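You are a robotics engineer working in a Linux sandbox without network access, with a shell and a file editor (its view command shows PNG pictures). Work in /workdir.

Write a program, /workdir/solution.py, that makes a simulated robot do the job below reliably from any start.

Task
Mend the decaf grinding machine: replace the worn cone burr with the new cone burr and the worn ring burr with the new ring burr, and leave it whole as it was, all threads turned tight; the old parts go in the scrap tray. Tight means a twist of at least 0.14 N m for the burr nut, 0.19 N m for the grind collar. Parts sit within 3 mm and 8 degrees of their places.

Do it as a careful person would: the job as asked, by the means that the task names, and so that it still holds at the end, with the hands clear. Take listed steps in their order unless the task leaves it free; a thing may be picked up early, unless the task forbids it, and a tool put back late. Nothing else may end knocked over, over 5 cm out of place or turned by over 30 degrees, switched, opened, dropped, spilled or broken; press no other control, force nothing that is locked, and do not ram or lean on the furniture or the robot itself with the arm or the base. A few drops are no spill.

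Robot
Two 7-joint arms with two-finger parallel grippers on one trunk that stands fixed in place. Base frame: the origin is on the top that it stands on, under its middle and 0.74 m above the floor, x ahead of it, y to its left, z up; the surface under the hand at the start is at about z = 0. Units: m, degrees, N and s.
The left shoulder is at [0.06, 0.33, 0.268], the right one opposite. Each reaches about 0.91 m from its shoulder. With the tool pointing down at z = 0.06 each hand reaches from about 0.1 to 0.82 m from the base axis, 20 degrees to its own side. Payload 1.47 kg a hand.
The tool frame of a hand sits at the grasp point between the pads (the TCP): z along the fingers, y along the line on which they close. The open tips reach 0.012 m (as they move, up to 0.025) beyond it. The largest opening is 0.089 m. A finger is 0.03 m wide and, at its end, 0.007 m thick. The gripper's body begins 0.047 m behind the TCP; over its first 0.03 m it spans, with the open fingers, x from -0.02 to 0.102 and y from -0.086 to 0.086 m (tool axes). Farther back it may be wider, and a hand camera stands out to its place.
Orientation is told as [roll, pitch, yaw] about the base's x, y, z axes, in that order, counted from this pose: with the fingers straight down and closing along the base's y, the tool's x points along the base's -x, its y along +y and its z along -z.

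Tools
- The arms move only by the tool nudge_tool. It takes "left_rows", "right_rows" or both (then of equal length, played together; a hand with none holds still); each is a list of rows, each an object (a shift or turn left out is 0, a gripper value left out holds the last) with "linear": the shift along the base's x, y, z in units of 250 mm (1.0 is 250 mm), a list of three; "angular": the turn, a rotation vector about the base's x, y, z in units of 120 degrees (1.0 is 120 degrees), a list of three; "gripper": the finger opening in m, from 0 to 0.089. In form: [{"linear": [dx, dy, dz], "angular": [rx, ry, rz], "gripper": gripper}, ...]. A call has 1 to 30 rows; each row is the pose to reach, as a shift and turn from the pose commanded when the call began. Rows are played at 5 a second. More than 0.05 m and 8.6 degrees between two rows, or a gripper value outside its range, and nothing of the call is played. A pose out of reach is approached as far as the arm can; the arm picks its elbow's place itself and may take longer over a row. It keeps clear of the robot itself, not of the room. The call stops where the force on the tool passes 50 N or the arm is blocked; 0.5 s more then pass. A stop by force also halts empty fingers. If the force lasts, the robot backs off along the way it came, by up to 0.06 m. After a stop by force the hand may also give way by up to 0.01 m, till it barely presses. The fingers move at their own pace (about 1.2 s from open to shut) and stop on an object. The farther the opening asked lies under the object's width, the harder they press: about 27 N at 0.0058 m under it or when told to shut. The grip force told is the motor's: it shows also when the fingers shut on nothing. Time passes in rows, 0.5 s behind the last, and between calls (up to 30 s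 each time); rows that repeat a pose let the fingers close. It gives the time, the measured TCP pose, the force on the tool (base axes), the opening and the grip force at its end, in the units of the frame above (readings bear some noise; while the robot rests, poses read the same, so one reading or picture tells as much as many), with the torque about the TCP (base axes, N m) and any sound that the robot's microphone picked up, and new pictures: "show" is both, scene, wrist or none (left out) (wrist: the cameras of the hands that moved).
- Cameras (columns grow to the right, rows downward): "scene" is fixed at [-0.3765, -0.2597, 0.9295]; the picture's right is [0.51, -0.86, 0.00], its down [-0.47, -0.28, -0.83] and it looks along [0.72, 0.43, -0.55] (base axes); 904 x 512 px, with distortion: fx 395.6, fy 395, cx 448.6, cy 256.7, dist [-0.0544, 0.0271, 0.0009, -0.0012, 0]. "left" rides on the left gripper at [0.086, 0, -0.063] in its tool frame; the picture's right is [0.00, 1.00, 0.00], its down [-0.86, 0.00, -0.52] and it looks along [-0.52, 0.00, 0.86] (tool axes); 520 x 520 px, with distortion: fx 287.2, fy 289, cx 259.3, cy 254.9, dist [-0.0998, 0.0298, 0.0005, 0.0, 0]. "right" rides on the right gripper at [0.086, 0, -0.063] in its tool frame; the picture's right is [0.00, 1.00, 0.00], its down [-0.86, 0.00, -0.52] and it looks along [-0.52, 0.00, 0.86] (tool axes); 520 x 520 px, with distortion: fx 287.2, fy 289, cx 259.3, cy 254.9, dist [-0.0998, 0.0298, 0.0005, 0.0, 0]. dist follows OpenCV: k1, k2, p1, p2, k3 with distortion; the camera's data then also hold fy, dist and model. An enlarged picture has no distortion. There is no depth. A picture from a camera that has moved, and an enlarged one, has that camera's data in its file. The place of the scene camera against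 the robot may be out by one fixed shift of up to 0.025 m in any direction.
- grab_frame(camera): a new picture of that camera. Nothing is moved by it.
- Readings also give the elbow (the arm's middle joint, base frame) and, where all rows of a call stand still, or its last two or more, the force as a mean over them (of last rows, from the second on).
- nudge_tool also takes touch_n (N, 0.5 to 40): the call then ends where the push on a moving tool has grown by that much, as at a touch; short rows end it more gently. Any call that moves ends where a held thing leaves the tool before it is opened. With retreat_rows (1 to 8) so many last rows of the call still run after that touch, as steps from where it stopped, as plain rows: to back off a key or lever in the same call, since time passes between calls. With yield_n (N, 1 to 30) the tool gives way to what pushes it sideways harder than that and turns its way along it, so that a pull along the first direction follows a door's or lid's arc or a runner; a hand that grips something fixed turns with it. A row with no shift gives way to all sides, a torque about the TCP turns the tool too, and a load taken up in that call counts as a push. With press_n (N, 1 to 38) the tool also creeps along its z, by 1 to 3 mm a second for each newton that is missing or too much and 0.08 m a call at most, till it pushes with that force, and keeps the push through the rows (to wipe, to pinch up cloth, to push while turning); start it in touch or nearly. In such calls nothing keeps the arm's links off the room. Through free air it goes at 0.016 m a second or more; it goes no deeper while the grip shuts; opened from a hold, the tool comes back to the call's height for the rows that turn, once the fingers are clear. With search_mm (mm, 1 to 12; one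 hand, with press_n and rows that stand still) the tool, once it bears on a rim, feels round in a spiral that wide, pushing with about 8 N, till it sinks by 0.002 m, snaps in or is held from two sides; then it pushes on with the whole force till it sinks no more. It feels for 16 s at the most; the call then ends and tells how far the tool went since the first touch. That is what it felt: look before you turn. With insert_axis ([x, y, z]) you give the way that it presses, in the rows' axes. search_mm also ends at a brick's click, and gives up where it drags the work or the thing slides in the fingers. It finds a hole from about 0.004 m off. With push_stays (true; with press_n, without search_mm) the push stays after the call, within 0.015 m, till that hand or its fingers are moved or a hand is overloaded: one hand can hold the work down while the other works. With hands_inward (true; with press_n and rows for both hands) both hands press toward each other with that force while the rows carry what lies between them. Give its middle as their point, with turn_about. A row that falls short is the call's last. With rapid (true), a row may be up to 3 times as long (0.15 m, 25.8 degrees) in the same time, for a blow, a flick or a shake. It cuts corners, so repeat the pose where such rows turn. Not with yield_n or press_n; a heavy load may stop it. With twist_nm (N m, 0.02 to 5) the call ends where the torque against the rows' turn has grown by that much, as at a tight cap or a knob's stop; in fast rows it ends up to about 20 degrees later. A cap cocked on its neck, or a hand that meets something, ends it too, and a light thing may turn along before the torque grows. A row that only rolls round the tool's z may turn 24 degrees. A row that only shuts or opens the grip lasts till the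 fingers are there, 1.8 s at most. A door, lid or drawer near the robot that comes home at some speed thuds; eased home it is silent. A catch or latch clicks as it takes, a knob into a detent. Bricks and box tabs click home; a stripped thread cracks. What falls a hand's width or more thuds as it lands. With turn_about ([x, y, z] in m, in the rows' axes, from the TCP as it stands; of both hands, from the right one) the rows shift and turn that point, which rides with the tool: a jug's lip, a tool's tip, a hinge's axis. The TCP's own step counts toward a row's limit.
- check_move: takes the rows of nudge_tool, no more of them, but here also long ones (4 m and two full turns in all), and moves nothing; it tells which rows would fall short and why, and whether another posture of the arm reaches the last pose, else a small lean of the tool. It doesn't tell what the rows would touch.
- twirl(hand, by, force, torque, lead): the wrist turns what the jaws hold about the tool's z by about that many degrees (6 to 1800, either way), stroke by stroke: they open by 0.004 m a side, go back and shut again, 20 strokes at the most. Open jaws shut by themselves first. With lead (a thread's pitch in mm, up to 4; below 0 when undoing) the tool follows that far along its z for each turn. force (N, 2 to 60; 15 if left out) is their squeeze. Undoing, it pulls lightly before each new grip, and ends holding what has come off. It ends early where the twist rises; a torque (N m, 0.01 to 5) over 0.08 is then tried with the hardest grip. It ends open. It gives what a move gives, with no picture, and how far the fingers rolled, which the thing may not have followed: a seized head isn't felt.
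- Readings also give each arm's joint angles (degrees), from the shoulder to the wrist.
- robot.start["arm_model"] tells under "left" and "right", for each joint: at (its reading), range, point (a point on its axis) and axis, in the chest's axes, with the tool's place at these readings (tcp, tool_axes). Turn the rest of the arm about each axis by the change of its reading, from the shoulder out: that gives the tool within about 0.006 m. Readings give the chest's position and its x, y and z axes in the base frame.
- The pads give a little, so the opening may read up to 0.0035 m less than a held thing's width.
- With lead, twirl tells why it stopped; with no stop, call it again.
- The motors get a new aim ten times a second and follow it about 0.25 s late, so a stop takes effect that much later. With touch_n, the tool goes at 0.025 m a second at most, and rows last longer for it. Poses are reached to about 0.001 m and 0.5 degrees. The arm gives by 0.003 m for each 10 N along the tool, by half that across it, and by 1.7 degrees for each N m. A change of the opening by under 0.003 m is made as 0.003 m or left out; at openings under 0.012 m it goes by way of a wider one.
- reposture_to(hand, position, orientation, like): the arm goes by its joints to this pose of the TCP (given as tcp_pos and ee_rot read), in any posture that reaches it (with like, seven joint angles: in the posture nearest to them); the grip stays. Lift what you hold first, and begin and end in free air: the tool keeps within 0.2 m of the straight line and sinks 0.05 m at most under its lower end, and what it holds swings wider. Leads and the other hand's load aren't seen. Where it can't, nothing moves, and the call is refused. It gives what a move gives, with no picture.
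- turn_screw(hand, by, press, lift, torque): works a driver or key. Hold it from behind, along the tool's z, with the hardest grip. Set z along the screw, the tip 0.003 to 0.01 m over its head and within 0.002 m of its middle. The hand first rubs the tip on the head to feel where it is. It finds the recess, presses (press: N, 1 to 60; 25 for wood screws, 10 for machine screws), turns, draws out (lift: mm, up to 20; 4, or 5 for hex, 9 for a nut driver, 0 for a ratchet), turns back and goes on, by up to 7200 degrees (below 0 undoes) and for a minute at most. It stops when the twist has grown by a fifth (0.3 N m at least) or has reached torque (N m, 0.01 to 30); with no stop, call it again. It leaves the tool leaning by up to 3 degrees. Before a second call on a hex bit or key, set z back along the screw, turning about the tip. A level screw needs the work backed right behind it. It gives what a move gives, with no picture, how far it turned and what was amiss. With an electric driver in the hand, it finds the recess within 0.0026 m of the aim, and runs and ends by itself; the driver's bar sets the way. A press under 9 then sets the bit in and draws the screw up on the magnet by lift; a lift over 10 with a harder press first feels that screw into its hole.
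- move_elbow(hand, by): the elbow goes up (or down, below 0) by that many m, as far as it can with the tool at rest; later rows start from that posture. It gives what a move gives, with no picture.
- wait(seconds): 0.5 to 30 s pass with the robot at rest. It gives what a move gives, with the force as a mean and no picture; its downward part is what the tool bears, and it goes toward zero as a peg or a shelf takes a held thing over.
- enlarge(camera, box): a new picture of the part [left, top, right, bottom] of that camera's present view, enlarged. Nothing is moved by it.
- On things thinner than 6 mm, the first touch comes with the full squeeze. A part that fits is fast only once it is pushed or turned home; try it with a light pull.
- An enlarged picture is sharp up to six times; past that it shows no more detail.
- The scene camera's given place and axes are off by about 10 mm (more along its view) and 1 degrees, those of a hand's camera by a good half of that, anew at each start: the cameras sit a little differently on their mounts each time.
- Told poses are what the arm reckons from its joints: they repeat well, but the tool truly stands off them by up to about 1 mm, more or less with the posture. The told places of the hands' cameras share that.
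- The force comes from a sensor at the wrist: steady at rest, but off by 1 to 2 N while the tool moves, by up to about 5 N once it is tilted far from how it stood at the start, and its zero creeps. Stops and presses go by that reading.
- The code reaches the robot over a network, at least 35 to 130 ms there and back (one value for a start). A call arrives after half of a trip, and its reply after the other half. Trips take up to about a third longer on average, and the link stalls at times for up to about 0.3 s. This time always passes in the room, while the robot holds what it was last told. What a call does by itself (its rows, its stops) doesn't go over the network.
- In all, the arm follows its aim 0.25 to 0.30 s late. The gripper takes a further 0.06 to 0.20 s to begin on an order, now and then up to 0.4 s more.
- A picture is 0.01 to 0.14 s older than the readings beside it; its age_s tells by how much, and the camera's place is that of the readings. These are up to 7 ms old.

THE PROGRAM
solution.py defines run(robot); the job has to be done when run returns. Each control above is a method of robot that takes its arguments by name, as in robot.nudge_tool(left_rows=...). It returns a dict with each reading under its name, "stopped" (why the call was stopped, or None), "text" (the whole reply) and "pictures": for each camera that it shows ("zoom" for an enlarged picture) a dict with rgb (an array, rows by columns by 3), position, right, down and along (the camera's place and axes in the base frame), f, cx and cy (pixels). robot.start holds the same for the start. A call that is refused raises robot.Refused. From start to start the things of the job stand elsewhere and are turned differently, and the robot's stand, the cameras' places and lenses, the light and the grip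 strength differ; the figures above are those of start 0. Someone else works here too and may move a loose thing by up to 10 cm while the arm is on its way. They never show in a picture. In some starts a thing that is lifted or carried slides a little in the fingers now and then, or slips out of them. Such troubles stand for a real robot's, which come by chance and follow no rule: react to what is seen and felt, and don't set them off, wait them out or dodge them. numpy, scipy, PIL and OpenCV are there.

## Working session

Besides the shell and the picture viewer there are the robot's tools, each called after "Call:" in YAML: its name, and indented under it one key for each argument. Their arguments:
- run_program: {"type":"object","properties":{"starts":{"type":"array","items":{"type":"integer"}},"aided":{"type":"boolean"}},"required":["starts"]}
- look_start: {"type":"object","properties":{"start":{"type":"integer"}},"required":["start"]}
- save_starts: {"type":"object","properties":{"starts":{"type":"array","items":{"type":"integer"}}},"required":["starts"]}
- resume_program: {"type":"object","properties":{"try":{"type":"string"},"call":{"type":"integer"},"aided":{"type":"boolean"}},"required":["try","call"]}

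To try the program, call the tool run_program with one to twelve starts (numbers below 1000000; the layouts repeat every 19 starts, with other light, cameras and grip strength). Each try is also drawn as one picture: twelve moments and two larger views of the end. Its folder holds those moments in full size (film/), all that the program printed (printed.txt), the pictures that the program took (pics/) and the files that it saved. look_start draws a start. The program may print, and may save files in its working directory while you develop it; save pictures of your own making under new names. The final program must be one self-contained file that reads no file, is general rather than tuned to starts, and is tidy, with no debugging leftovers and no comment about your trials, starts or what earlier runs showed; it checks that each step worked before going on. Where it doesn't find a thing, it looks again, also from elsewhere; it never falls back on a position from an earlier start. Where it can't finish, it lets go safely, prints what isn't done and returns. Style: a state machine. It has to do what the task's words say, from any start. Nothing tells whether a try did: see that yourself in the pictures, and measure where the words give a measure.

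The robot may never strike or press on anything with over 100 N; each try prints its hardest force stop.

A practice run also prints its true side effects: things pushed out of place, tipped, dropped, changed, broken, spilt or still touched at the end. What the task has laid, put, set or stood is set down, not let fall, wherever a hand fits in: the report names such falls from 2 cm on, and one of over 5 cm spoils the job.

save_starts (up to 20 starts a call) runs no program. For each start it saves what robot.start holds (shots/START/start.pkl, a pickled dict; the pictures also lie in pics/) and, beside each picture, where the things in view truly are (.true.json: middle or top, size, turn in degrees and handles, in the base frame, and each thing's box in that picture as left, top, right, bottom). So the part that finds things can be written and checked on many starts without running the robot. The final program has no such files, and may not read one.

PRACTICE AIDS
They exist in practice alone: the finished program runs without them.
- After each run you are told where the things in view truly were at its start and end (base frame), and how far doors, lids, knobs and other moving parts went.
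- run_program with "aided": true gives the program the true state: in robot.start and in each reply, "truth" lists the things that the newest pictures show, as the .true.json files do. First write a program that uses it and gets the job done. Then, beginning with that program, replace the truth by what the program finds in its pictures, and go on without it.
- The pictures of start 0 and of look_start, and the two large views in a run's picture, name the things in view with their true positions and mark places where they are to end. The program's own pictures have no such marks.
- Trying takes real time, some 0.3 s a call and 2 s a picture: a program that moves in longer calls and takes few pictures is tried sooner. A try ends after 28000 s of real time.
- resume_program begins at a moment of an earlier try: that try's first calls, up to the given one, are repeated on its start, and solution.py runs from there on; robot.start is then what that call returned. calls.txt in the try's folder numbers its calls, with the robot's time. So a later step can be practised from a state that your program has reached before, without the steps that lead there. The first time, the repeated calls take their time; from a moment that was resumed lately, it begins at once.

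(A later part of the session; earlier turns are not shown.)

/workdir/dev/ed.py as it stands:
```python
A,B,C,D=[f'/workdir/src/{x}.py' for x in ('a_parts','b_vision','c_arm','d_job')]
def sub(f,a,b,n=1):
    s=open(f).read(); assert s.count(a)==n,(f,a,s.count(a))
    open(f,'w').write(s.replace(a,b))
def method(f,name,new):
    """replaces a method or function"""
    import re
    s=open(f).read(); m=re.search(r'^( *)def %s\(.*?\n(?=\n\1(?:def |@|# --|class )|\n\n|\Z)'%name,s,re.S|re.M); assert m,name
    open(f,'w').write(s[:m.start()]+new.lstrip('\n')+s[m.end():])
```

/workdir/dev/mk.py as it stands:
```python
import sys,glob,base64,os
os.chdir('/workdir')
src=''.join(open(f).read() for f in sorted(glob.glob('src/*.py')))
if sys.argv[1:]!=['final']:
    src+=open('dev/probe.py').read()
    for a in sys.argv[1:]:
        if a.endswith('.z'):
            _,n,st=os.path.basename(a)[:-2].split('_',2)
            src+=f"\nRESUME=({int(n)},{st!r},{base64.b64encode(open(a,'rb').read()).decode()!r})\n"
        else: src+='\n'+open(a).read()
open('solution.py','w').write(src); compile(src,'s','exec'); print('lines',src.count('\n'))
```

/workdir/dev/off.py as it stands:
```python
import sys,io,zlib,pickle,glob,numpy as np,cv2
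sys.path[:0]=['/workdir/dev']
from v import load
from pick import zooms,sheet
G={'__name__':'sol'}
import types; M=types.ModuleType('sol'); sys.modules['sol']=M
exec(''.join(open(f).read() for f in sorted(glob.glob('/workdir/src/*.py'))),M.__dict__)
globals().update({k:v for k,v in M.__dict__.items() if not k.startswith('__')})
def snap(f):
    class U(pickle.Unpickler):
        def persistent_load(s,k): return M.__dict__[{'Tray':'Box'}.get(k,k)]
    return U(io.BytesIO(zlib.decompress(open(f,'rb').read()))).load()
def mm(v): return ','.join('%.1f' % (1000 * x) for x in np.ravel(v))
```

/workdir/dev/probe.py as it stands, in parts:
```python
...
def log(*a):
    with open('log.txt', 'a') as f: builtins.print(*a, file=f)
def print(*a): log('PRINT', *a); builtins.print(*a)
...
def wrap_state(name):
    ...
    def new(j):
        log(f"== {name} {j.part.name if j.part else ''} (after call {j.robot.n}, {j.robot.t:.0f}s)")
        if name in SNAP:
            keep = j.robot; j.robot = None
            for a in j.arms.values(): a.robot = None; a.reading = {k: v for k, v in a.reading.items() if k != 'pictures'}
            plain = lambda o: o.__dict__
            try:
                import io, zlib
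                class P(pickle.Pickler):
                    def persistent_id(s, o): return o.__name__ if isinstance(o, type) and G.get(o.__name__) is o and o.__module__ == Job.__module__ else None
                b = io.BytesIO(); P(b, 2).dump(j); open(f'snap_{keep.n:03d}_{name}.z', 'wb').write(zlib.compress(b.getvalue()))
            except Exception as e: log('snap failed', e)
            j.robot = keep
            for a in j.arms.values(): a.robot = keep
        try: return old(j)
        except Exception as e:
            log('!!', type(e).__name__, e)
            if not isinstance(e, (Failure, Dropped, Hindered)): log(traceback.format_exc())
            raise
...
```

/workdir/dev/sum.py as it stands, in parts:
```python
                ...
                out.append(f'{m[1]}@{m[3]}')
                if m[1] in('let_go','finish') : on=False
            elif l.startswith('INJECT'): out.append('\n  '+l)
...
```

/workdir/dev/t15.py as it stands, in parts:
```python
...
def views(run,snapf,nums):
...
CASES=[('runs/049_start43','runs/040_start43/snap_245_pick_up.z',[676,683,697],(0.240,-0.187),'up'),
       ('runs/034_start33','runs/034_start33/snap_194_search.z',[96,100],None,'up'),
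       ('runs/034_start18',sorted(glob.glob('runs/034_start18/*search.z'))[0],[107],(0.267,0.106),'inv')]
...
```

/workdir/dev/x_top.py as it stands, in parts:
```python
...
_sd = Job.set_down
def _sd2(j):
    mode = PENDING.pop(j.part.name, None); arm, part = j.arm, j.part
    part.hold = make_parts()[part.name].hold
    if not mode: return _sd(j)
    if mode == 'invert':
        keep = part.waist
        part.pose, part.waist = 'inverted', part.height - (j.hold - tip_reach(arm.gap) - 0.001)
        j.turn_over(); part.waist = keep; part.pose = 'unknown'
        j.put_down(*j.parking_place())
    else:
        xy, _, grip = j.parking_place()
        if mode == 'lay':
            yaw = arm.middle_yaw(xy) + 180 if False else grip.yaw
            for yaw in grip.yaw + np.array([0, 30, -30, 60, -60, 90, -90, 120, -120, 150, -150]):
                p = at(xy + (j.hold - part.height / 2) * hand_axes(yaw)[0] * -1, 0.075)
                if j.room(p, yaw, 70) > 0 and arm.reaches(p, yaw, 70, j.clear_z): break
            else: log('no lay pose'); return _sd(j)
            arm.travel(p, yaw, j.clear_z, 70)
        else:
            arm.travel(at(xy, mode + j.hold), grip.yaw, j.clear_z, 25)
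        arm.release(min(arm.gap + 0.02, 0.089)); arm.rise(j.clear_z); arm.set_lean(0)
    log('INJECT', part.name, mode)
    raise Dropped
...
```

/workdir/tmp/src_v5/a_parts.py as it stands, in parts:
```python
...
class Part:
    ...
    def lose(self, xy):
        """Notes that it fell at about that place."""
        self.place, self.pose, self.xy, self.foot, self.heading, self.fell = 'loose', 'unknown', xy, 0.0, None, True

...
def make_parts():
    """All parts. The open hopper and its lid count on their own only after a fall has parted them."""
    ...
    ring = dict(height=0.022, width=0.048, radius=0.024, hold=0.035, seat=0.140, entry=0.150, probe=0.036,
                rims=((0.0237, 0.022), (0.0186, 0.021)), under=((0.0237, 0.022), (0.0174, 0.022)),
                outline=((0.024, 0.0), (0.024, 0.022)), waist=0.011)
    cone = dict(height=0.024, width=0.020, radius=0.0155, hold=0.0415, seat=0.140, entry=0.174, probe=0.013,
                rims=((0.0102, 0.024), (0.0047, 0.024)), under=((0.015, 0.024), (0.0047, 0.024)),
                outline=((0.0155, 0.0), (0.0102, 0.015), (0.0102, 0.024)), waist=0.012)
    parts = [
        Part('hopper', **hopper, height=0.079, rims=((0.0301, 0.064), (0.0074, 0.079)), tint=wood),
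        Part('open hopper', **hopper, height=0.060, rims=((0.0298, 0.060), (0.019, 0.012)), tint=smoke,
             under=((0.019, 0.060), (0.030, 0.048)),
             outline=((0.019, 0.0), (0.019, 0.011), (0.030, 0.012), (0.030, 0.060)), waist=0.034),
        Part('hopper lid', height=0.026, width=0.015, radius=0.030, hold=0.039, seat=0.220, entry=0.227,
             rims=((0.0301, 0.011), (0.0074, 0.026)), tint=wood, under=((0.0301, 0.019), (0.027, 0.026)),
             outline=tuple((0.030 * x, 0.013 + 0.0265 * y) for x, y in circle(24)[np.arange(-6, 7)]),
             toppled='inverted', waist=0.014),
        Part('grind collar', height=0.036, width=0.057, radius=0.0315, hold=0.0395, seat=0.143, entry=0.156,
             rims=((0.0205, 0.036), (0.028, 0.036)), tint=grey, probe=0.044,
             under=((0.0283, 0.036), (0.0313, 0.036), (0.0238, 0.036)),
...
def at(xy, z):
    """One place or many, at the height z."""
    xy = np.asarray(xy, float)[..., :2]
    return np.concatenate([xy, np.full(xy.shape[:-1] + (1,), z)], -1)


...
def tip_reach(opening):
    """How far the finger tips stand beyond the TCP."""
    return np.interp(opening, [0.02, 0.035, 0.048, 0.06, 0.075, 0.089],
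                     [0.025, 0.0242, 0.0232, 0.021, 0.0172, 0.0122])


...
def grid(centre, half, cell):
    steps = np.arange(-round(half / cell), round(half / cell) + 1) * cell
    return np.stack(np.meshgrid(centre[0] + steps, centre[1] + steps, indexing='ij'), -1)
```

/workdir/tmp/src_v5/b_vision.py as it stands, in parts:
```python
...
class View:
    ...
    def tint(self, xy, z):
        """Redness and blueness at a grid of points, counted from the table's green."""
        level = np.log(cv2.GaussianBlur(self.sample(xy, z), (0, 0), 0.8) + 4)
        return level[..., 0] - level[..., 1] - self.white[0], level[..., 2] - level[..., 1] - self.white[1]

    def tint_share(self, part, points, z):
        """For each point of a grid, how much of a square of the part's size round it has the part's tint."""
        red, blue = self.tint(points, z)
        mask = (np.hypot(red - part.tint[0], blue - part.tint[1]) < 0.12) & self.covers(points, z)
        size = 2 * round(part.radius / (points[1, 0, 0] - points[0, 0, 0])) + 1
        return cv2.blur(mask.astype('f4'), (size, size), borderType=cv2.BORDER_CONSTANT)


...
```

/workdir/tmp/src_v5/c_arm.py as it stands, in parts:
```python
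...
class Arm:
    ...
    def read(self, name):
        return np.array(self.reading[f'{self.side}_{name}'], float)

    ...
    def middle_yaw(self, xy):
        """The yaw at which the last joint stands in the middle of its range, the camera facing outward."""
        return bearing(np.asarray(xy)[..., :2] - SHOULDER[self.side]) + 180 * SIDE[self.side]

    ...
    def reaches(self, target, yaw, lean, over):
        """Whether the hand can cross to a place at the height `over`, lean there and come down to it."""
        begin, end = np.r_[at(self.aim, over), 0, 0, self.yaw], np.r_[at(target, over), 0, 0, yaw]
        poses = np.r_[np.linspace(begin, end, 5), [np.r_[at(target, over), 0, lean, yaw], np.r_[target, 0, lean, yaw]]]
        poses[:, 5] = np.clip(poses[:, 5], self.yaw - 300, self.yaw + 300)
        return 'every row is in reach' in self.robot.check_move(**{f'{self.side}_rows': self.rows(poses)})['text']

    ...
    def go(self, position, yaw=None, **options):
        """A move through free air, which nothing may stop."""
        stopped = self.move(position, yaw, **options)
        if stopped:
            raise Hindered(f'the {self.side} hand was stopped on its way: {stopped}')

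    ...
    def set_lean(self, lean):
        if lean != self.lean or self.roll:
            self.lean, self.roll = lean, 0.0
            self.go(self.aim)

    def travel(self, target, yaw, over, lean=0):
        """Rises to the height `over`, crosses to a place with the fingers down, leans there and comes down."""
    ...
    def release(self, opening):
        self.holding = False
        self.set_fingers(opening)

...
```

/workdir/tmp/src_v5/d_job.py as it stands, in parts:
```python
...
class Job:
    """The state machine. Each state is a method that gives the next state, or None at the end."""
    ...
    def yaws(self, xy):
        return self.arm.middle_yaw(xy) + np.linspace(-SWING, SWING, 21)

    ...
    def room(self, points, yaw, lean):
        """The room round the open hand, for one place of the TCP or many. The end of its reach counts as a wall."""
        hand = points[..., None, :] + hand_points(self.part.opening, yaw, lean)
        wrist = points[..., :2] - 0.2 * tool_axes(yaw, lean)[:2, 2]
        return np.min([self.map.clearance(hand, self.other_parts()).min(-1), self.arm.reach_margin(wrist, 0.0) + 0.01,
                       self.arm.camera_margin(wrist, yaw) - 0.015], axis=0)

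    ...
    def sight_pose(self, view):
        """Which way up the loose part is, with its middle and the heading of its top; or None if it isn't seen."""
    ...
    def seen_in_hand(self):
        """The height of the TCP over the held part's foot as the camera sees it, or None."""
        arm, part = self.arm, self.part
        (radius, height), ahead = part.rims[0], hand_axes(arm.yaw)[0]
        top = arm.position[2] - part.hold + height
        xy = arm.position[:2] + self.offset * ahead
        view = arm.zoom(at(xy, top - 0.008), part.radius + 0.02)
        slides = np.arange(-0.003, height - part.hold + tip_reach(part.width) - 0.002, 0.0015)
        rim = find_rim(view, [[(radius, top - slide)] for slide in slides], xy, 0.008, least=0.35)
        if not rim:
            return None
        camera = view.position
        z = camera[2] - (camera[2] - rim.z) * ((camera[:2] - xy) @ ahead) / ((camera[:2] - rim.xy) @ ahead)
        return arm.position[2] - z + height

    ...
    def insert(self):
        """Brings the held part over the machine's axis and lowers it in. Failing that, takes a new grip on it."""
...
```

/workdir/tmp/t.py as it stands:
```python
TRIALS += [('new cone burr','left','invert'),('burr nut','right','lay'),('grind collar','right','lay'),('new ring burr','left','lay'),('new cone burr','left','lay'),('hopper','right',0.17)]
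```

View /workdir/tmp/a.png

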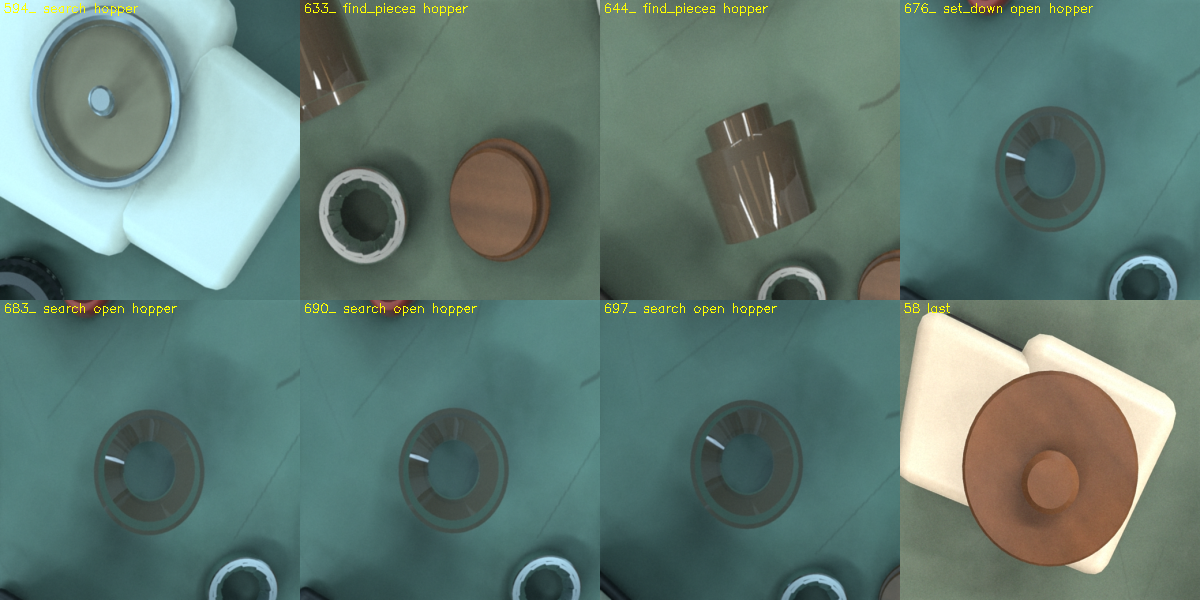

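```bash
cd /workdir && python3 dev/t15.py
```

```text
runs/049_start43 up cam 3.8,-11.1,373.0
  z 0.06 [((14.0), 0.62), ((24.5), 0.65), ((27.5), 0.63), ((30.0), 0.88)]
  z 0.048 [((14.5), 0.63), ((25.5), 0.66), ((28.5), 0.64), ((30.0), 0.74), ((31.0), 0.88)]
  z 0.03 [((15.5), 0.62), ((27.0), 0.67), ((31.5), 0.72)]
  z 0.012 [((16.5), 0.61), ((28.5), 0.65), ((30.5), 0.57), ((32.0), 0.64)]
  z 0.0 [((17.0), 0.62), ((29.5), 0.66), ((31.5), 0.6)]
runs/049_start43 up cam 2.9,-14.0,372.9
  z 0.06 [((14.0), 0.61), ((24.5), 0.6), ((30.0), 0.87)]
  z 0.048 [((14.5), 0.61), ((25.5), 0.6), ((28.5), 0.58), ((30.0), 0.73), ((31.0), 0.86)]
  z 0.03 [((15.5), 0.62), ((27.0), 0.61), ((29.0), 0.56), ((30.0), 0.58), ((31.5), 0.72)]
  z 0.012 [((16.5), 0.6), ((28.5), 0.61), ((30.5), 0.62)]
  z 0.0 [((17.0), 0.61), ((29.5), 0.59), ((31.5), 0.61)]
runs/049_start43 up cam 3.3,-10.5,373.3
  z 0.06 [((14.0), 0.59), ((24.5), 0.65), ((27.5), 0.64), ((30.0), 0.87)]
  z 0.048 [((14.5), 0.58), ((25.5), 0.66), ((28.5), 0.62), ((30.0), 0.71), ((31.0), 0.85)]
  z 0.03 [((15.5), 0.59), ((27.0), 0.66), ((30.5), 0.62), ((31.5), 0.69)]
  z 0.012 [((16.0), 0.57), ((28.5), 0.66), ((30.5), 0.52), ((32.0), 0.64)]
  z 0.0 [((17.0), 0.57), ((29.5), 0.66), ((31.5), 0.55)]
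runs/034_start33 up cam -7.4,-110.8,378.4
  z 0.06 [((27.5), 0.61), ((30.0), 0.74)]
  z 0.048 [((31.5), 0.66)]
  z 0.03 [((26.0), 0.55), ((29.0), 0.36), ((31.0), 0.38)]
  z 0.012 [((14.5), 0.44), ((16.5), 0.53), ((30.0), 0.64)]
  z 0.0 [((16.0), 0.47), ((29.0), 0.36)]
runs/034_start33 up cam 59.6,-138.7,378.3
  z 0.06 []
  z 0.048 []
  z 0.03 []
  z 0.012 []
  z 0.0 []
runs/034_start18 inv cam 36.2,48.8,378.0
  z 0.06 [((15.0), 0.72), ((16.5), 0.71), ((28.5), 0.74)]
  z 0.048 [((16.0), 0.71), ((19.0), 0.57), ((30.0), 0.84)]
  z 0.03 [((18.5), 0.63), ((29.0), 0.48), ((32.0), 0.76)]
  z 0.012 [((26.5), 0.41), ((29.5), 0.51), ((30.5), 0.51), ((32.0), 0.47)]
  z 0.0 [((28.5), 0.5), ((30.5), 0.51), ((31.5), 0.5)]
```

View /workdir/tmp/a.png

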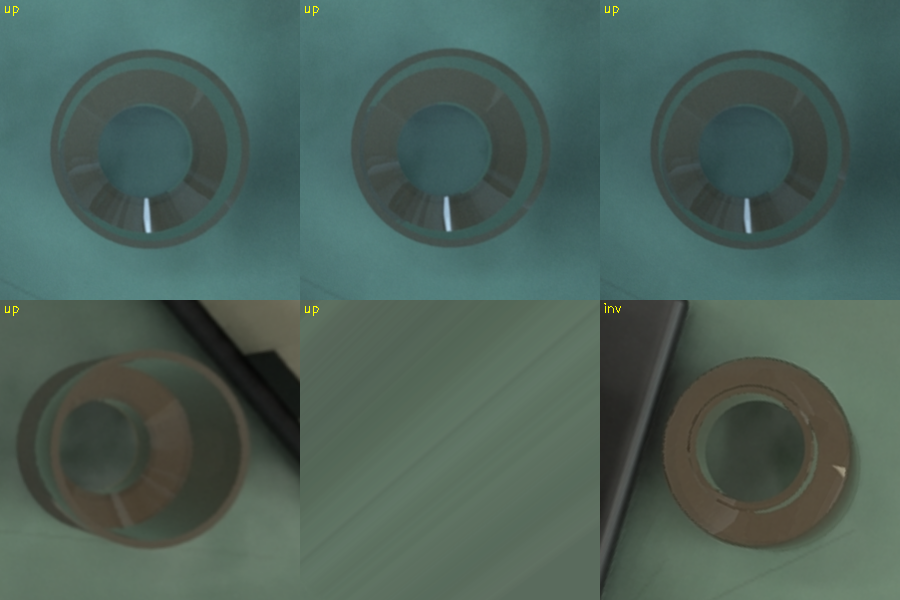

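```bash
cd /workdir && python3 - <<'E'
import sys; sys.path.insert(0,'dev')
from ed import *
sub(A,"rims=((0.0298, 0.060), (0.019, 0.012)), tint=smoke,","rims=((0.030, 0.060),), tint=smoke,")
sub(A,"under=((0.019, 0.060), (0.030, 0.048)),","under=((0.030, 0.048), (0.0162, 0.048)),")
E
cat > dev/t16.py <<'E'
from t15 import *
for run,sf,nums,xy,kind in CASES+[('runs/049_start43','runs/040_start43/snap_245_pick_up.z',[644],(0.219,-0.192),'lying')]:
    j,vs=views(run,sf,[n for n in nums if n!=100]); xy=np.array(xy or (0.27,-0.074))
    j.parts=make_parts(); p=j.part=j.parts['open hopper']
    for v in vs:
        p.lose(xy+0.003); s=j.sight_pose(v)
        red,blue=v.tint(grid(xy,0.03,0.0005),0.06); m=np.hypot(red,blue)>0.12
        print(kind,s and (s[0],mm(s[1]-xy)),'share',v.tint_share(p,grid(xy,p.radius,0.0005),0.06).max().round(2),np.median(red[m]).round(2),np.median(blue[m]).round(2))
E
python3 dev/t16.py
cat > dev/x_go.py <<'E'
def EXPERIMENT(j):
    fresh = make_parts()
    for n, p in j.parts.items():
        for k in ('rims', 'under', 'outline', 'tint', 'waist', 'hold', 'width', 'probe'): setattr(p, k, getattr(fresh[n], k))
    return getattr(j, RESUME[1])
E
ls runs/049_start43/*.z | xargs -n1 basename | tr '\n' ' '; grep -c 'no lay' runs/049_start43/log.txt
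```

```text
up ('upright', '-0.2,-0.0') share 0.48 0.26 -0.04
up ('upright', '-0.6,0.2') share 0.48 0.27 -0.04
up ('upright', '-0.1,0.0') share 0.48 0.26 -0.04
up ('upright', '-0.3,0.1') share 0.42 0.22 -0.04
inv ('inverted', '-0.7,0.4') share 0.47 0.27 -0.05
lying ('lying', '2.0,0.0') share 0.69 0.27 -0.03
snap_245_pick_up.z snap_256_turn_over.z snap_281_recover.z snap_282_search.z snap_290_pick_up.z snap_296_turn_over.z snap_310_set_down.z snap_324_pick_up.z snap_339_set_down.z snap_353_pick_up.z snap_368_set_down.z snap_383_pick_up.z snap_399_set_down.z snap_414_pick_up.z snap_431_set_down.z snap_446_pick_up.z snap_468_recover.z snap_469_search.z snap_569_grope.z snap_573_find_pieces.z snap_590_pick_up.z snap_596_turn_over.z snap_607_set_down.z snap_621_search.z snap_737_grope.z snap_779_search.z snap_906_pick_up.z snap_907_pick_up.z snap_908_pick_up.z snap_909_pick_up.z snap_910_pick_up.z snap_911_pick_up.z 4
```

```bash
cd /workdir && python3 dev/mk.py runs/049_start43/snap_607_set_down.z dev/x_go.py
```

```text
lines 1659
```

Call:
resume_program:
  try: "049_start43"
  call: 607
  aided: true

```text
start 43: the program crashed; ended at 853 s after 0 calls; force stops 0; side effects: burr hopper is still touched; picture: runs/050_start43/film.png
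truly, at the start (base frame, m): decaf grinder middle [0.249, -0.013, 0.087], turned -103.0 degrees; new cone burr middle [0.301, 0.308, 0.018], turned -90.0 degrees; new ring burr middle [0.301, 0.24, 0.017], turned -90.0 degrees; dose hopper middle [0.271, -0.017, 0.197], turned -103.0 degrees; hopper lid middle [0.271, -0.017, 0.233], turned -103.0 degrees; catch cup middle [0.206, -0.003, 0.042], turned -103.0 degrees; grind collar middle [0.271, -0.017, 0.161], turned -103.0 degrees; burr scrap tray top [0.302, -0.333, 0.006], turned -124.0 degrees; burr change leaflet middle [0.599, -0.283, 0.293], turned -90.0 degrees; spares tray middle [0.301, 0.27, 0.008], turned -90.0 degrees
truly, at the end (base frame, m): decaf grinder middle [0.249, -0.013, 0.087], turned -103.0 degrees; new cone burr middle [0.204, 0.135, 0.012], turned 98.0 degrees; new ring burr middle [0.156, -0.14, 0.011], turned 180.0 degrees; dose hopper middle [0.309, 0.022, 0.334], turned 101.0 degrees; hopper lid middle [0.094, -0.184, 0.015], turned 23.0 degrees; catch cup middle [0.206, -0.003, 0.042], turned -103.0 degrees; burr nut middle [0.239, -0.465, 0.008], turned 156.0 degrees; grind collar middle [0.312, 0.111, 0.018], turned -167.0 degrees; worn cone burr middle [0.331, -0.309, 0.018], turned 83.0 degrees; worn ring burr middle [0.292, -0.353, 0.017], turned 53.0 degrees; burr scrap tray top [0.302, -0.333, 0.006], turned -124.0 degrees; red napkin middle [0.264, -0.633, 0.018], its own corners [[0.197, -0.549, 0.005], [0.176, -0.71, 0.005], [0.356, -0.693, 0.005], [0.324, -0.549, 0.005]], 33% lying open; linen basket middle [0.266, -0.635, 0.018], turned -90.0 degrees; burr change leaflet middle [0.599, -0.283, 0.293], turned -90.0 degrees; spares tray middle [0.301, 0.27, 0.008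], turned -90.0 degrees
Traceback (most recent call last):
  File "solution.py", line 1644, in run
    JOB = U(io.BytesIO(zlib.decompress(base64.b64decode(RESUME[2])))).load(); JOB.robot = spy; spy.n = RESUME[0]
AttributeError: 'Job' object has no attribute '_ns2'
```

```bash
cd /workdir && cp tmp/final_v5.py solution.py && grep -E '^==|^!!|\* (sight_|seen|choose_grip)|END' runs/050_start43/log.txt | cut -c1-130 | head -90
```

```text
grep: runs/050_start43/log.txt: No such file or directory
```

```bash
cd /workdir && cat >> dev/x_go.py <<'E'
Job._ns2 = Job.next_step
E
cat > dev/x_fall.py <<'E'
_exp = EXPERIMENT
def EXPERIMENT(j):
    _exp(j)
    def fall():
        arm = j.arm
        arm.go(at(FALL_XY if FALL_XY else arm.aim, FALL_Z)); arm.set_lean(FALL_LEAN)
        arm.release(min(arm.gap + 0.02, 0.089)); arm.set_lean(0)
        log('INJECT', j.part.name); raise Dropped
    return fall
E
echo "FALL_XY, FALL_Z, FALL_LEAN = None, 0.21, 25" > tmp/t.py
python3 dev/mk.py runs/040_start43/snap_425_insert.z dev/x_go.py dev/x_fall.py tmp/t.py
```

```text
lines 1672
```

Call:
resume_program:
  try: "040_start43"
  call: 425
  aided: true

```text
start 43: the program ran to its end; ended at 1174 s after 323 calls; force stops 0; side effects: none; picture: runs/051_start43/film.png
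truly, at the start (base frame, m): decaf grinder middle [0.249, -0.013, 0.087], turned -103.0 degrees; new cone burr middle [0.301, 0.308, 0.018], turned -90.0 degrees; new ring burr middle [0.301, 0.24, 0.017], turned -90.0 degrees; dose hopper middle [0.271, -0.017, 0.197], turned -103.0 degrees; hopper lid middle [0.271, -0.017, 0.233], turned -103.0 degrees; catch cup middle [0.206, -0.003, 0.042], turned -103.0 degrees; grind collar middle [0.271, -0.017, 0.161], turned -103.0 degrees; burr scrap tray top [0.302, -0.333, 0.006], turned -124.0 degrees; burr change leaflet middle [0.599, -0.283, 0.293], turned -90.0 degrees; spares tray middle [0.301, 0.27, 0.008], turned -90.0 degrees
truly, at the end (base frame, m): decaf grinder middle [0.249, -0.013, 0.087], turned -103.0 degrees; dose hopper middle [0.271, -0.018, 0.197], turned -143.0 degrees; hopper lid middle [0.241, -0.176, 0.013], turned 123.0 degrees; catch cup middle [0.206, -0.003, 0.042], turned -103.0 degrees; burr nut middle [0.271, -0.018, 0.172], turned -94.0 degrees; grind collar middle [0.271, -0.018, 0.161], turned -56.0 degrees; worn cone burr middle [0.331, -0.309, 0.018], turned 83.0 degrees; worn ring burr middle [0.292, -0.353, 0.017], turned 53.0 degrees; burr scrap tray top [0.302, -0.333, 0.006], turned -124.0 degrees; orange t-shirt middle [0.313, 0.504, 0.036], its own corners (two of the hem, then the upper outer ends) [[0.258, 0.422, 0.006], [0.249, 0.588, 0.013], [0.286, 0.555, 0.015], [0.309, 0.473, 0.005]], the middle of its top edge [0.322, 0.564, 0.009], 19% lying open; laundry basket middle [0.306, 0.498, 0.023], turned -90.0 degrees; red napkin middle [0.264, -0.633, 0.018], its own corners [[0.197, -0.549, 0.005], [0.176, -0.71, 0.005], [0.356, -0.693, 0.005], [0.324, -0.549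, 0.005]], 33% lying open; linen basket middle [0.266, -0.635, 0.018], turned -90.0 degrees; burr change leaflet middle [0.599, -0.283, 0.293], turned -90.0 degrees
The hopper has slipped out of the fingers.
Hindered: axis 1 is out of bounds for array of dimension 1
Hindered: axis 1 is out of bounds for array of dimension 1
Hindered: axis 1 is out of bounds for array of dimension 1
Hindered: axis 1 is out of bounds for array of dimension 1
Hindered: axis 1 is out of bounds for array of dimension 1
Hindered: axis 1 is out of bounds for array of dimension 1
Hindered: axis 1 is out of bounds for array of dimension 1
Stopped: could not move freely with the hopper lid.
Not done: fit the hopper lid
```

```bash
cd /workdir && cp tmp/final_v5.py solution.py && grep -E '^==|^!!|\* (sight_|seen|choose_grip)|END' runs/051_start43/log.txt | cut -c1-130 | head -90
```

```text
== recover hopper (after call 429, 707s)
== search hopper (after call 430, 708s)
   * sight_part False 236.3,4.7 foot 0.0 unknown [true 265.0,-188.0,30.0 tilt 90]
   * sight_part False 239.4,8.6 foot 0.0 unknown [true 265.0,-188.0,30.0 tilt 90]
== grope hopper (after call 531, 800s)
== find_pieces hopper (after call 535, 808s)
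   * sight_part True 361.9,-210.1 foot 0.0 inverted [true 361.0,-210.0,13.0 tilt 180]
   * sight_top None
   * sight_part True 266.9,-188.0 foot 0.0 lying [true 265.0,-188.0,30.0 tilt 90]
== pick_up open hopper (after call 552, 820s)
   * choose_grip r foot yaw -20 lean 0 ahead 12 room 22
== lift open hopper (after call 557, 834s)
== turn_over open hopper (after call 558, 837s)
== set_down open hopper (after call 570, 868s)
   * sight_part True 239.7,-175.0 foot 0.0 upright [true 240.0,-176.0,30.0 tilt 0]
== pick_up open hopper (after call 584, 898s)
   * choose_grip r square yaw -209 lean 0 ahead 0 room 20
   * sight_part True 241.0,-175.5 foot 0.0 upright [true 240.0,-176.0,30.0 tilt 0]
   * seen_in_hand open hopper 38.1 true x,y=-0.3,0.6 hold=38.8 tilt=0 believed off=0.3 hold=38.8
== lift open hopper (after call 593, 912s)
   * seen_in_hand open hopper 38.2 true x,y=-0.1,-0.0 hold=39.4 tilt=0 believed off=0.3 hold=38.8
== insert open hopper (after call 595, 917s)
   * sight_machine None axis=270.8,-17.2 
   * seen_in_hand open hopper 38.0 true x,y=-0.2,0.1 hold=38.7 tilt=0 believed off=0.3 hold=38.8
== let_go open hopper (after call 606, 936s)
   * sight_top -9.880488698488232e-06
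== pick_up hopper lid (after call 611, 940s)
   * choose_grip r foot yaw -18 lean 0 ahead 0 room 8
== lift hopper lid (after call 616, 952s)
== turn_over hopper lid (after call 617, 956s)
== set_down hopper lid (after call 631, 994s)
   * sight_part True 240.7,-176.4 foot 0.0 upright [true 241.0,-177.0,13.0 tilt 0]
== pick_up hopper lid (after call 645, 1023s)
   * choose_grip r square yaw -210 lean 0 ahead 0 room 21
   * sight_part True 242.1,-176.6 foot 0.0 upright [true 241.0,-177.0,13.0 tilt 0]
!! AxisError axis 1 is out of bounds for array of dimension 1
== back_off hopper lid (after call 654, 1035s)
== pick_up hopper lid (after call 656, 1039s)
   * choose_grip r square yaw -238 lean 0 ahead 0 room 31
   * sight_part True 242.3,-175.2 foot 0.0 upright [true 242.0,-176.0,13.0 tilt 0]
!! AxisError axis 1 is out of bounds for array of dimension 1
== back_off hopper lid (after call 665, 1049s)
== pick_up hopper lid (after call 667, 1053s)
   * choose_grip r square yaw -266 lean 0 ahead 0 room 33
   * sight_part True 244.1,-174.4 foot 0.0 upright [true 243.0,-175.0,13.0 tilt 0]
!! AxisError axis 1 is out of bounds for array of dimension 1
== back_off hopper lid (after call 676, 1064s)
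== pick_up hopper lid (after call 678, 1068s)
   * choose_grip r square yaw -14 lean 0 ahead 0 room 22
   * sight_part True 245.2,-174.5 foot 0.0 upright [true 245.0,-175.0,13.0 tilt 0]
!! AxisError axis 1 is out of bounds for array of dimension 1
== back_off hopper lid (after call 688, 1084s)
== pick_up hopper lid (after call 690, 1088s)
   * choose_grip r square yaw -182 lean 0 ahead 0 room 10
   * sight_part True 245.2,-175.0 foot 0.0 upright [true 245.0,-175.0,13.0 tilt 0]
!! AxisError axis 1 is out of bounds for array of dimension 1
== back_off hopper lid (after call 699, 1102s)
== pick_up hopper lid (after call 701, 1106s)
   * choose_grip r rough yaw -196 lean 0 ahead -8 room 22
   * sight_part True 245.0,-175.5 foot 0.0 upright [true 245.0,-176.0,13.0 tilt 0]
== lift hopper lid (after call 709, 1116s)
== set_down hopper lid (after call 710, 1119s)
   * sight_part True 241.1,-175.8 foot 0.0 upright [true 240.0,-176.0,13.0 tilt 0]
== pick_up hopper lid (after call 724, 1144s)
   * choose_grip r square yaw -252 lean 0 ahead 0 room 42
   * sight_part True 240.9,-175.4 foot 0.0 upright [true 240.0,-176.0,13.0 tilt 0]
!! AxisError axis 1 is out of bounds for array of dimension 1
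== back_off hopper lid (after call 733, 1154s)
== pick_up hopper lid (after call 735, 1158s)
   * choose_grip r square yaw -223 lean 0 ahead 0 room 22
   * sight_part True 241.0,-175.2 foot 0.0 upright [true 241.0,-176.0,13.0 tilt 0]
!! AxisError axis 1 is out of bounds for array of dimension 1
== back_off hopper lid (after call 744, 1167s)
!! Failure could not move freely with the hopper lid
== give_up hopper lid (after call 744, 1167s)
== finish hopper lid (after call 745, 1169s)
END 1174.3 [('hopper lid', 'right', 'machine')]
```

```bash
cd /workdir && python3 - <<'E'
import sys; sys.path.insert(0,'dev')
from ed import *
sub(D,"slides = np.arange(-0.003, height - part.hold + tip_reach(part.width) - 0.002, 0.0015)",
      "slides = np.arange(-0.003, max(height - part.hold + tip_reach(part.width) - 0.002, 0.005), 0.0015)")
E
echo "Job.fall = Job.next_step" >> dev/x_go.py; python3 - <<'E'
s=open('/workdir/dev/probe.py').read()
s=s.replace("            keep = j.robot; j.robot = None\n","            keep = j.robot; j.robot = None; j.__dict__.pop('survey', None)\n")
open('/workdir/dev/probe.py','w').write(s)
E
ls runs/051_start43/*.z | head -3; grep -m1 'snap failed' runs/051_start43/log.txt
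echo "FALL_XY, FALL_Z, FALL_LEAN = None, 0.25, 0" > tmp/t.py
python3 dev/mk.py runs/040_start43/snap_425_insert.z dev/x_go.py dev/x_fall.py tmp/t.py
```

```text
snap failed Can't get local object 'EXPERIMENT.<locals>.fall'
lines 1673ls: cannot access 'runs/051_start43/*.z': No such file or directory
```

Call:
resume_program:
  try: "040_start43"
  call: 425
  aided: true

```text
start 43: the program ran to its end; ended at 749 s after 38 calls; force stops 0; side effects: none; picture: runs/052_start43/film.png
truly, at the start (base frame, m): decaf grinder middle [0.249, -0.013, 0.087], turned -103.0 degrees; new cone burr middle [0.301, 0.308, 0.018], turned -90.0 degrees; new ring burr middle [0.301, 0.24, 0.017], turned -90.0 degrees; dose hopper middle [0.271, -0.017, 0.197], turned -103.0 degrees; hopper lid middle [0.271, -0.017, 0.233], turned -103.0 degrees; catch cup middle [0.206, -0.003, 0.042], turned -103.0 degrees; grind collar middle [0.271, -0.017, 0.161], turned -103.0 degrees; burr scrap tray top [0.302, -0.333, 0.006], turned -124.0 degrees; burr change leaflet middle [0.599, -0.283, 0.293], turned -90.0 degrees; spares tray middle [0.301, 0.27, 0.008], turned -90.0 degrees
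truly, at the end (base frame, m): decaf grinder middle [0.249, -0.013, 0.087], turned -103.0 degrees; dose hopper middle [0.271, -0.017, 0.197], turned -179.0 degrees; hopper lid middle [0.271, -0.017, 0.233], turned -179.0 degrees; catch cup middle [0.206, -0.003, 0.042], turned -103.0 degrees; grind collar middle [0.271, -0.018, 0.161], turned -56.0 degrees; worn cone burr middle [0.331, -0.309, 0.018], turned 83.0 degrees; worn ring burr middle [0.292, -0.353, 0.017], turned 53.0 degrees; burr scrap tray top [0.302, -0.333, 0.006], turned -124.0 degrees; orange t-shirt middle [0.313, 0.504, 0.036], its own corners (two of the hem, then the upper outer ends) [[0.258, 0.422, 0.006], [0.249, 0.588, 0.013], [0.286, 0.555, 0.015], [0.309, 0.473, 0.005]], the middle of its top edge [0.322, 0.564, 0.009], 19% lying open; laundry basket middle [0.306, 0.498, 0.023], turned -90.0 degrees; red napkin middle [0.264, -0.633, 0.018], its own corners [[0.197, -0.549, 0.005], [0.176, -0.71, 0.005], [0.356, -0.693, 0.005], [0.324, -0.549, 0.005]], 33% lying open; linen basket middle [0.266, -0.635, 0.018], turned -90.0 degrees; burr change leaflet middle [0.599, -0.283, 0.293], turned -90.0 degrees
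The hopper has slipped out of the fingers.
The grinder has its new burrs and is whole again.
```

```bash
cd /workdir && cp tmp/final_v5.py solution.py && grep -E '^==|^!!|\* (sight_|seen|choose_grip)|END' runs/052_start43/log.txt | cut -c1-130 | head -70
```

```text
== recover hopper (after call 427, 703s)
== search hopper (after call 428, 705s)
   * sight_part True 240.6,-175.3 foot 0.0 upright [true 240.0,-176.0,30.0 tilt 0]
== pick_up hopper (after call 436, 709s)
   * choose_grip r square yaw -13 lean 0 ahead 0 room 23
   * sight_part True 240.6,-175.3 foot 0.0 upright [true 240.0,-176.0,30.0 tilt 0]
   * seen_in_hand hopper 37.0 true x,y=-0.1,-0.8 hold=38.8 tilt=0 believed off=-0.5 hold=38.8
== lift hopper (after call 446, 720s)
   * seen_in_hand hopper 37.2 true x,y=-1.2,-0.3 hold=39.0 tilt=0 believed off=-0.5 hold=38.8
== insert hopper (after call 448, 725s)
   * sight_machine None axis=270.8,-17.1 
   * seen_in_hand hopper 37.1 true x,y=-0.2,0.1 hold=38.6 tilt=0 believed off=-0.5 hold=38.8
== let_go hopper (after call 456, 739s)
   * sight_top -0.0005903065949538766
== finish hopper (after call 461, 743s)
END 748.9 []
```

```bash
cd /workdir && cat > dev/x_falls.py <<'E'
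FALLS, PENDING = [], []
_exp = EXPERIMENT
def EXPERIMENT(j):
    state = _exp(j); PENDING.append(FALLS.pop(0)); return state
_ns = Job.next_step
def _ns3(j):
    if not j.steps and FALLS and not j.undone:
        j.steps = [('hopper', 'right', 'machine')]; j.tries.clear(); PENDING.append(FALLS.pop(0))
    return _ns(j)
Job.next_step = _ns3
_in = Job.insert
def _in2(j):
    if not PENDING: return _in(j)
    xy, z, lean = PENDING.pop(); arm = j.arm
    arm.go(at(xy, arm.aim[2])); arm.go(at(xy, z)); arm.set_lean(lean)
    arm.release(min(arm.gap + 0.02, 0.089)); arm.set_lean(0)
    log('INJECT', j.part.name, xy, z, lean); raise Dropped
_in2.__name__ = 'insert'; Job.insert = _in2
E
echo "FALLS += [((0.24,-0.176),0.21,25),((0.271,-0.03),0.25,0),((0.26,-0.075),0.25,0),((0.2,-0.16),0.25,-15)]" > tmp/t.py
python3 dev/mk.py runs/040_start43/snap_425_insert.z dev/x_go.py dev/x_falls.py tmp/t.py
```

```text
lines 1682
```

Call:
resume_program:
  try: "040_start43"
  call: 425
  aided: true

```text
start 43: the program ran to its end; ended at 2160 s after 1181 calls; force stops 0; side effects: none; picture: runs/053_start43/film.png
truly, at the start (base frame, m): decaf grinder middle [0.249, -0.013, 0.087], turned -103.0 degrees; new cone burr middle [0.301, 0.308, 0.018], turned -90.0 degrees; new ring burr middle [0.301, 0.24, 0.017], turned -90.0 degrees; dose hopper middle [0.271, -0.017, 0.197], turned -103.0 degrees; hopper lid middle [0.271, -0.017, 0.233], turned -103.0 degrees; catch cup middle [0.206, -0.003, 0.042], turned -103.0 degrees; grind collar middle [0.271, -0.017, 0.161], turned -103.0 degrees; burr scrap tray top [0.302, -0.333, 0.006], turned -124.0 degrees; burr change leaflet middle [0.599, -0.283, 0.293], turned -90.0 degrees; spares tray middle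 [0.301, 0.27, 0.008], turned -90.0 degrees
truly, at the end (base frame, m): decaf grinder middle [0.244, -0.012, 0.087], turned -102.0 degrees; new cone burr middle [0.266, -0.017, 0.152], turned -87.0 degrees; new ring burr middle [0.265, -0.017, 0.151], turned -86.0 degrees; hopper lid middle [0.278, -0.504, 0.015], turned -70.0 degrees; catch cup middle [0.198, -0.003, 0.042], turned -102.0 degrees; burr nut middle [0.265, -0.017, 0.172], turned -93.0 degrees; grind collar middle [0.265, -0.017, 0.161], turned -62.0 degrees; worn cone burr middle [0.331, -0.309, 0.018], turned 83.0 degrees; worn ring burr middle [0.292, -0.353, 0.017], turned 53.0 degrees; burr scrap tray top [0.302, -0.334, 0.006], turned -124.0 degrees; orange t-shirt middle [0.313, 0.504, 0.036], its own corners (two of the hem, then the upper outer ends) [[0.258, 0.422, 0.006], [0.249, 0.588, 0.013], [0.286, 0.555, 0.015], [0.309, 0.473, 0.005]], the middle of its top edge [0.322, 0.564, 0.009], 19% lying open; laundry basket middle [0.306, 0.498, 0.023], turned -90.0 degrees; red napkin middle [0.264, -0.633, 0.018], its own corners [[0.197, -0.549, 0.005], [0.176, -0.71, 0.005], [0.356, -0.693, 0.005], [0.324, -0.549, 0.005]], 33% lying open; linen basket middle [0.266, -0.635, 0.018], turned -90.0 degrees; burr change leaflet middle [0.599, -0.283, 0.293], turned -90.0 degrees
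The hopper has slipped out of the fingers.
The hopper has slipped out of the fingers.
The hopper has slipped out of the fingers.
Stopped: could not get back the open hopper.
Not done: fit the open hopper
Not done: fit the hopper lid
```

```bash
cd /workdir && cp tmp/final_v5.py solution.py && sed -i "s/if m\[1\] in('let_go','finish') : on=False/if m[1] in('finish',) : on=False/" dev/sum.py && python3 dev/sum.py 053 | cut -c1-1500
```

```text
##### 053_start43

  INJECT hopper (0.24, -0.176) 0.21 25 recover@430 search@431 [F unknown tilt 90 at 268.0,-185.0,30.0] [F unknown tilt 90 at 268.0,-185.0,30.0] grope@532 find_pieces@536 [T inverted tilt 180] [T lying tilt 90] pick_up@553 (r foot yaw -15 lean 0 ahead 12 room 26) lift@558 turn_over@559 set_down@571 [T upright tilt 0] pick_up@585 (r square yaw -207 lean 0 ahead 0 room 24) [T upright tilt 0] lift@594 insert@596 let_go@604 pick_up@609 (r foot yaw -280 lean 0 ahead 0 room 20) lift@614 turn_over@615 set_down@629 [T upright tilt 0] pick_up@643 (r square yaw -223 lean 0 ahead 0 room 21) [T upright tilt 0] lift@652 insert@654 let_go@662 grasp@667 
  INJECT hopper (0.271, -0.03) 0.25 0 recover@681 search@686 grope@775 lift@784 set_down@785 [T upright tilt 0] pick_up@800 (r square yaw -254 lean 0 ahead 0 room 38) [T upright tilt 0] lift@809 insert@811 let_go@819 grasp@824 
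  INJECT hopper (0.26, -0.075) 0.25 0 recover@838 search@843 [F unknown tilt 49 at 542.0,33.0,-546.0] [F unknown tilt 49 at 542.0,33.0,-546.0] grope@938 find_pieces@942 [T inverted tilt 147] [F unknown tilt 49 at 542.0,33.0,-546.0] [F unknown tilt 49 at 542.0,33.0,-546.0] [F unknown tilt 49 at 542.0,33.0,-546.0] [F unknown tilt 49 at 542.0,33.0,-546.0] search@1040 [F unknown tilt 49 at 542.0,33.0,-546.0] [F unknown tilt 49 at 542.0,33.0,-546.0] [F unknown tilt 49 at 542.0,33.0,-546.0] [F unknown tilt 49 at 542.0,33.0,-546.0] [F unknown tilt 49 at 542.0,33.0,-546.0] [F unknown tilt 49 at 542.0,33.0,-546.0] grope@1147 search@1188 [F unknown tilt 49 at 542.0,33.0,-546.0] [F unknown tilt 49 at 542.0,33.0,-546.0] [F unknown tilt 49 at 542.0,33.0,-546.0] [F unknown tilt 49 at 542.0,33.0,-546.0] [F unknown tilt 49 at 542.0,33.0,-546.0] [F unknown tilt 49 at 542.0,33.0,-546.0] [F unknown tilt 49 at 542.0,33.0,-546.0] [F unknown tilt 49 at 542.0,33.0,-546.0] grope@1301 search@1342 [F unknown tilt 49 at 542.0,33.0,-546.0] [F unknown tilt 49 at 542.0,33.0,-546.0] [F unknown tilt 49 at 542.0,33.0,-546.0] [F unknown tilt 49 at 542.0,33.0,-546.0] [F unknown tilt 49 at 542.0,33.0,-546.0] [F unknown tilt 49 at 542.0,33.0,-546.0] [F unknown tilt 49 at 542.0,33.0,-546.0] grope@1452 search@1492 [F unknown tilt 49 at 542.0,33.0,-546.0] [F unknown tilt 49 at 542.0,33.0,-546.0] [F unknown tilt 49 at 542.0,33.0,-546.0] [F unknown tilt 49 at 542.0,33.0,-546.0] [F unknown tilt 49 at 542.0,33.0,-546.0
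  END 2159.5 [('open hopper', 'right', 'machine'), ('hopper lid', 'right', 'machine')]
```

```bash
cd /workdir && python3 - <<'E'
s=open('dev/x_top.py').read()
a=s.index("            yaw = arm.middle_yaw(xy) + 180"); b=s.index("        else:\n            arm.travel(at(xy, mode")
s=s[:a]+'''            best = sorted(((j.room(at(xy, 0.085), y, l), y, l) for y in j.yaws(xy) for l in (60, -50)), reverse=True)
            for r, yaw, lean in best:
                if r > -0.002 and arm.reaches(at(xy, 0.085), yaw, lean, j.clear_z): break
            else: log('no lay pose', best[0]); return _sd(j)
            arm.travel(at(xy, 0.085), yaw, j.clear_z, lean)
'''+s[b:]
open('dev/x_top.py','w').write(s)
E
echo "TRIALS += [('grind collar','right','lay'),('burr nut','right','lay'),('new ring burr','left','lay'),('new cone burr','left','lay')]" > tmp/t.py
python3 dev/mk.py runs/040_start43/snap_245_pick_up.z dev/x_top.py tmp/t.py
```

```text
lines 1698
```

Call:
resume_program:
  try: "040_start43"
  call: 245
  aided: true

```text
start 43: the program ran to its end; ended at 780 s after 255 calls; force stops 0; side effects: none; picture: runs/054_start43/film.png
truly, at the start (base frame, m): decaf grinder middle [0.249, -0.013, 0.087], turned -103.0 degrees; new cone burr middle [0.301, 0.308, 0.018], turned -90.0 degrees; new ring burr middle [0.301, 0.24, 0.017], turned -90.0 degrees; dose hopper middle [0.271, -0.017, 0.197], turned -103.0 degrees; hopper lid middle [0.271, -0.017, 0.233], turned -103.0 degrees; catch cup middle [0.206, -0.003, 0.042], turned -103.0 degrees; grind collar middle [0.271, -0.017, 0.161], turned -103.0 degrees; burr scrap tray top [0.302, -0.333, 0.006], turned -124.0 degrees; burr change leaflet middle [0.599, -0.283, 0.293], turned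 -90.0 degrees; spares tray middle [0.301, 0.27, 0.008], turned -90.0 degrees
truly, at the end (base frame, m): decaf grinder middle [0.249, -0.013, 0.087], turned -103.0 degrees; new cone burr middle [0.12, 0.099, 0.012], turned 98.0 degrees; new ring burr middle [0.156, -0.14, 0.011], turned -56.0 degrees; dose hopper middle [0.24, -0.176, 0.03], turned -177.0 degrees; hopper lid middle [0.24, -0.176, 0.066], turned -177.0 degrees; catch cup middle [0.206, -0.003, 0.042], turned -103.0 degrees; burr nut middle [0.168, 0.135, 0.008], turned -53.0 degrees; grind collar middle [0.276, 0.123, 0.018], turned 163.0 degrees; worn cone burr middle [0.331, -0.307, 0.018], turned 83.0 degrees; worn ring burr middle [0.292, -0.352, 0.017], turned 54.0 degrees; burr scrap tray top [0.303, -0.332, 0.006], turned -123.0 degrees; orange t-shirt middle [0.313, 0.504, 0.036], its own corners (two of the hem, then the upper outer ends) [[0.258, 0.422, 0.006], [0.249, 0.588, 0.013], [0.286, 0.555, 0.015], [0.309, 0.473, 0.005]], the middle of its top edge [0.322, 0.564, 0.009], 19% lying open; laundry basket middle [0.306, 0.498, 0.023], turned -90.0 degrees; red napkin middle [0.264, -0.633, 0.018], its own corners [[0.197, -0.549, 0.005], [0.176, -0.71, 0.005], [0.356, -0.693, 0.005], [0.324, -0.549, 0.005]], 33% lying open; linen basket middle [0.266, -0.635, 0.018], turned -90.0 degrees; burr change leaflet middle [0.599, -0.283, 0.293], turned -90.0 degrees
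Hindered: the right hand was stopped on its way: out of reach
The burr nut has slipped out of the fingers.
The new ring burr has slipped out of the fingers.
The new cone burr has slipped out of the fingers.
The grinder has its new burrs and is whole again.
```

```bash
cd /workdir && cp tmp/final_v5.py solution.py && python3 dev/sum.py 054 | cut -c1-1200; grep 'no lay' runs/054_start43/log.txt
```

```text
##### 054_start43

  INJECT burr nut lay recover@301 search@302 [T lying tilt 88] pick_up@309 (r foot yaw -80 lean 0 ahead 18 room -1) search@316 [T lying tilt 88] pick_up@323 (r rough yaw -95 lean -10 ahead -5 room 1) lift@331 set_down@332 [T lying tilt 88] pick_up@349 (r foot yaw -105 lean 0 ahead 18 room 27) lift@354 turn_over@355 set_down@366 [T upright tilt 0] pick_up@380 (l square yaw 272 lean 0 ahead 0 room 11) [T upright tilt 0] lift@390 
  INJECT new ring burr lay recover@404 search@405 [T upright tilt 0] pick_up@412 (l square yaw 26 lean 0 ahead 0 room 8) [T upright tilt 0] lift@422 set_down@424 [T upright tilt 0] pick_up@439 (l square yaw 91 lean 0 ahead 0 room 19) [T upright tilt 0] lift@449 
  INJECT new cone burr lay recover@463 search@464 [T upright tilt 0] pick_up@471 (l square yaw -38 lean 0 ahead 0 room 9) [T upright tilt 0] lift@481 set_down@483 [T upright tilt 0] finish@498 
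  END 779.8 []
```

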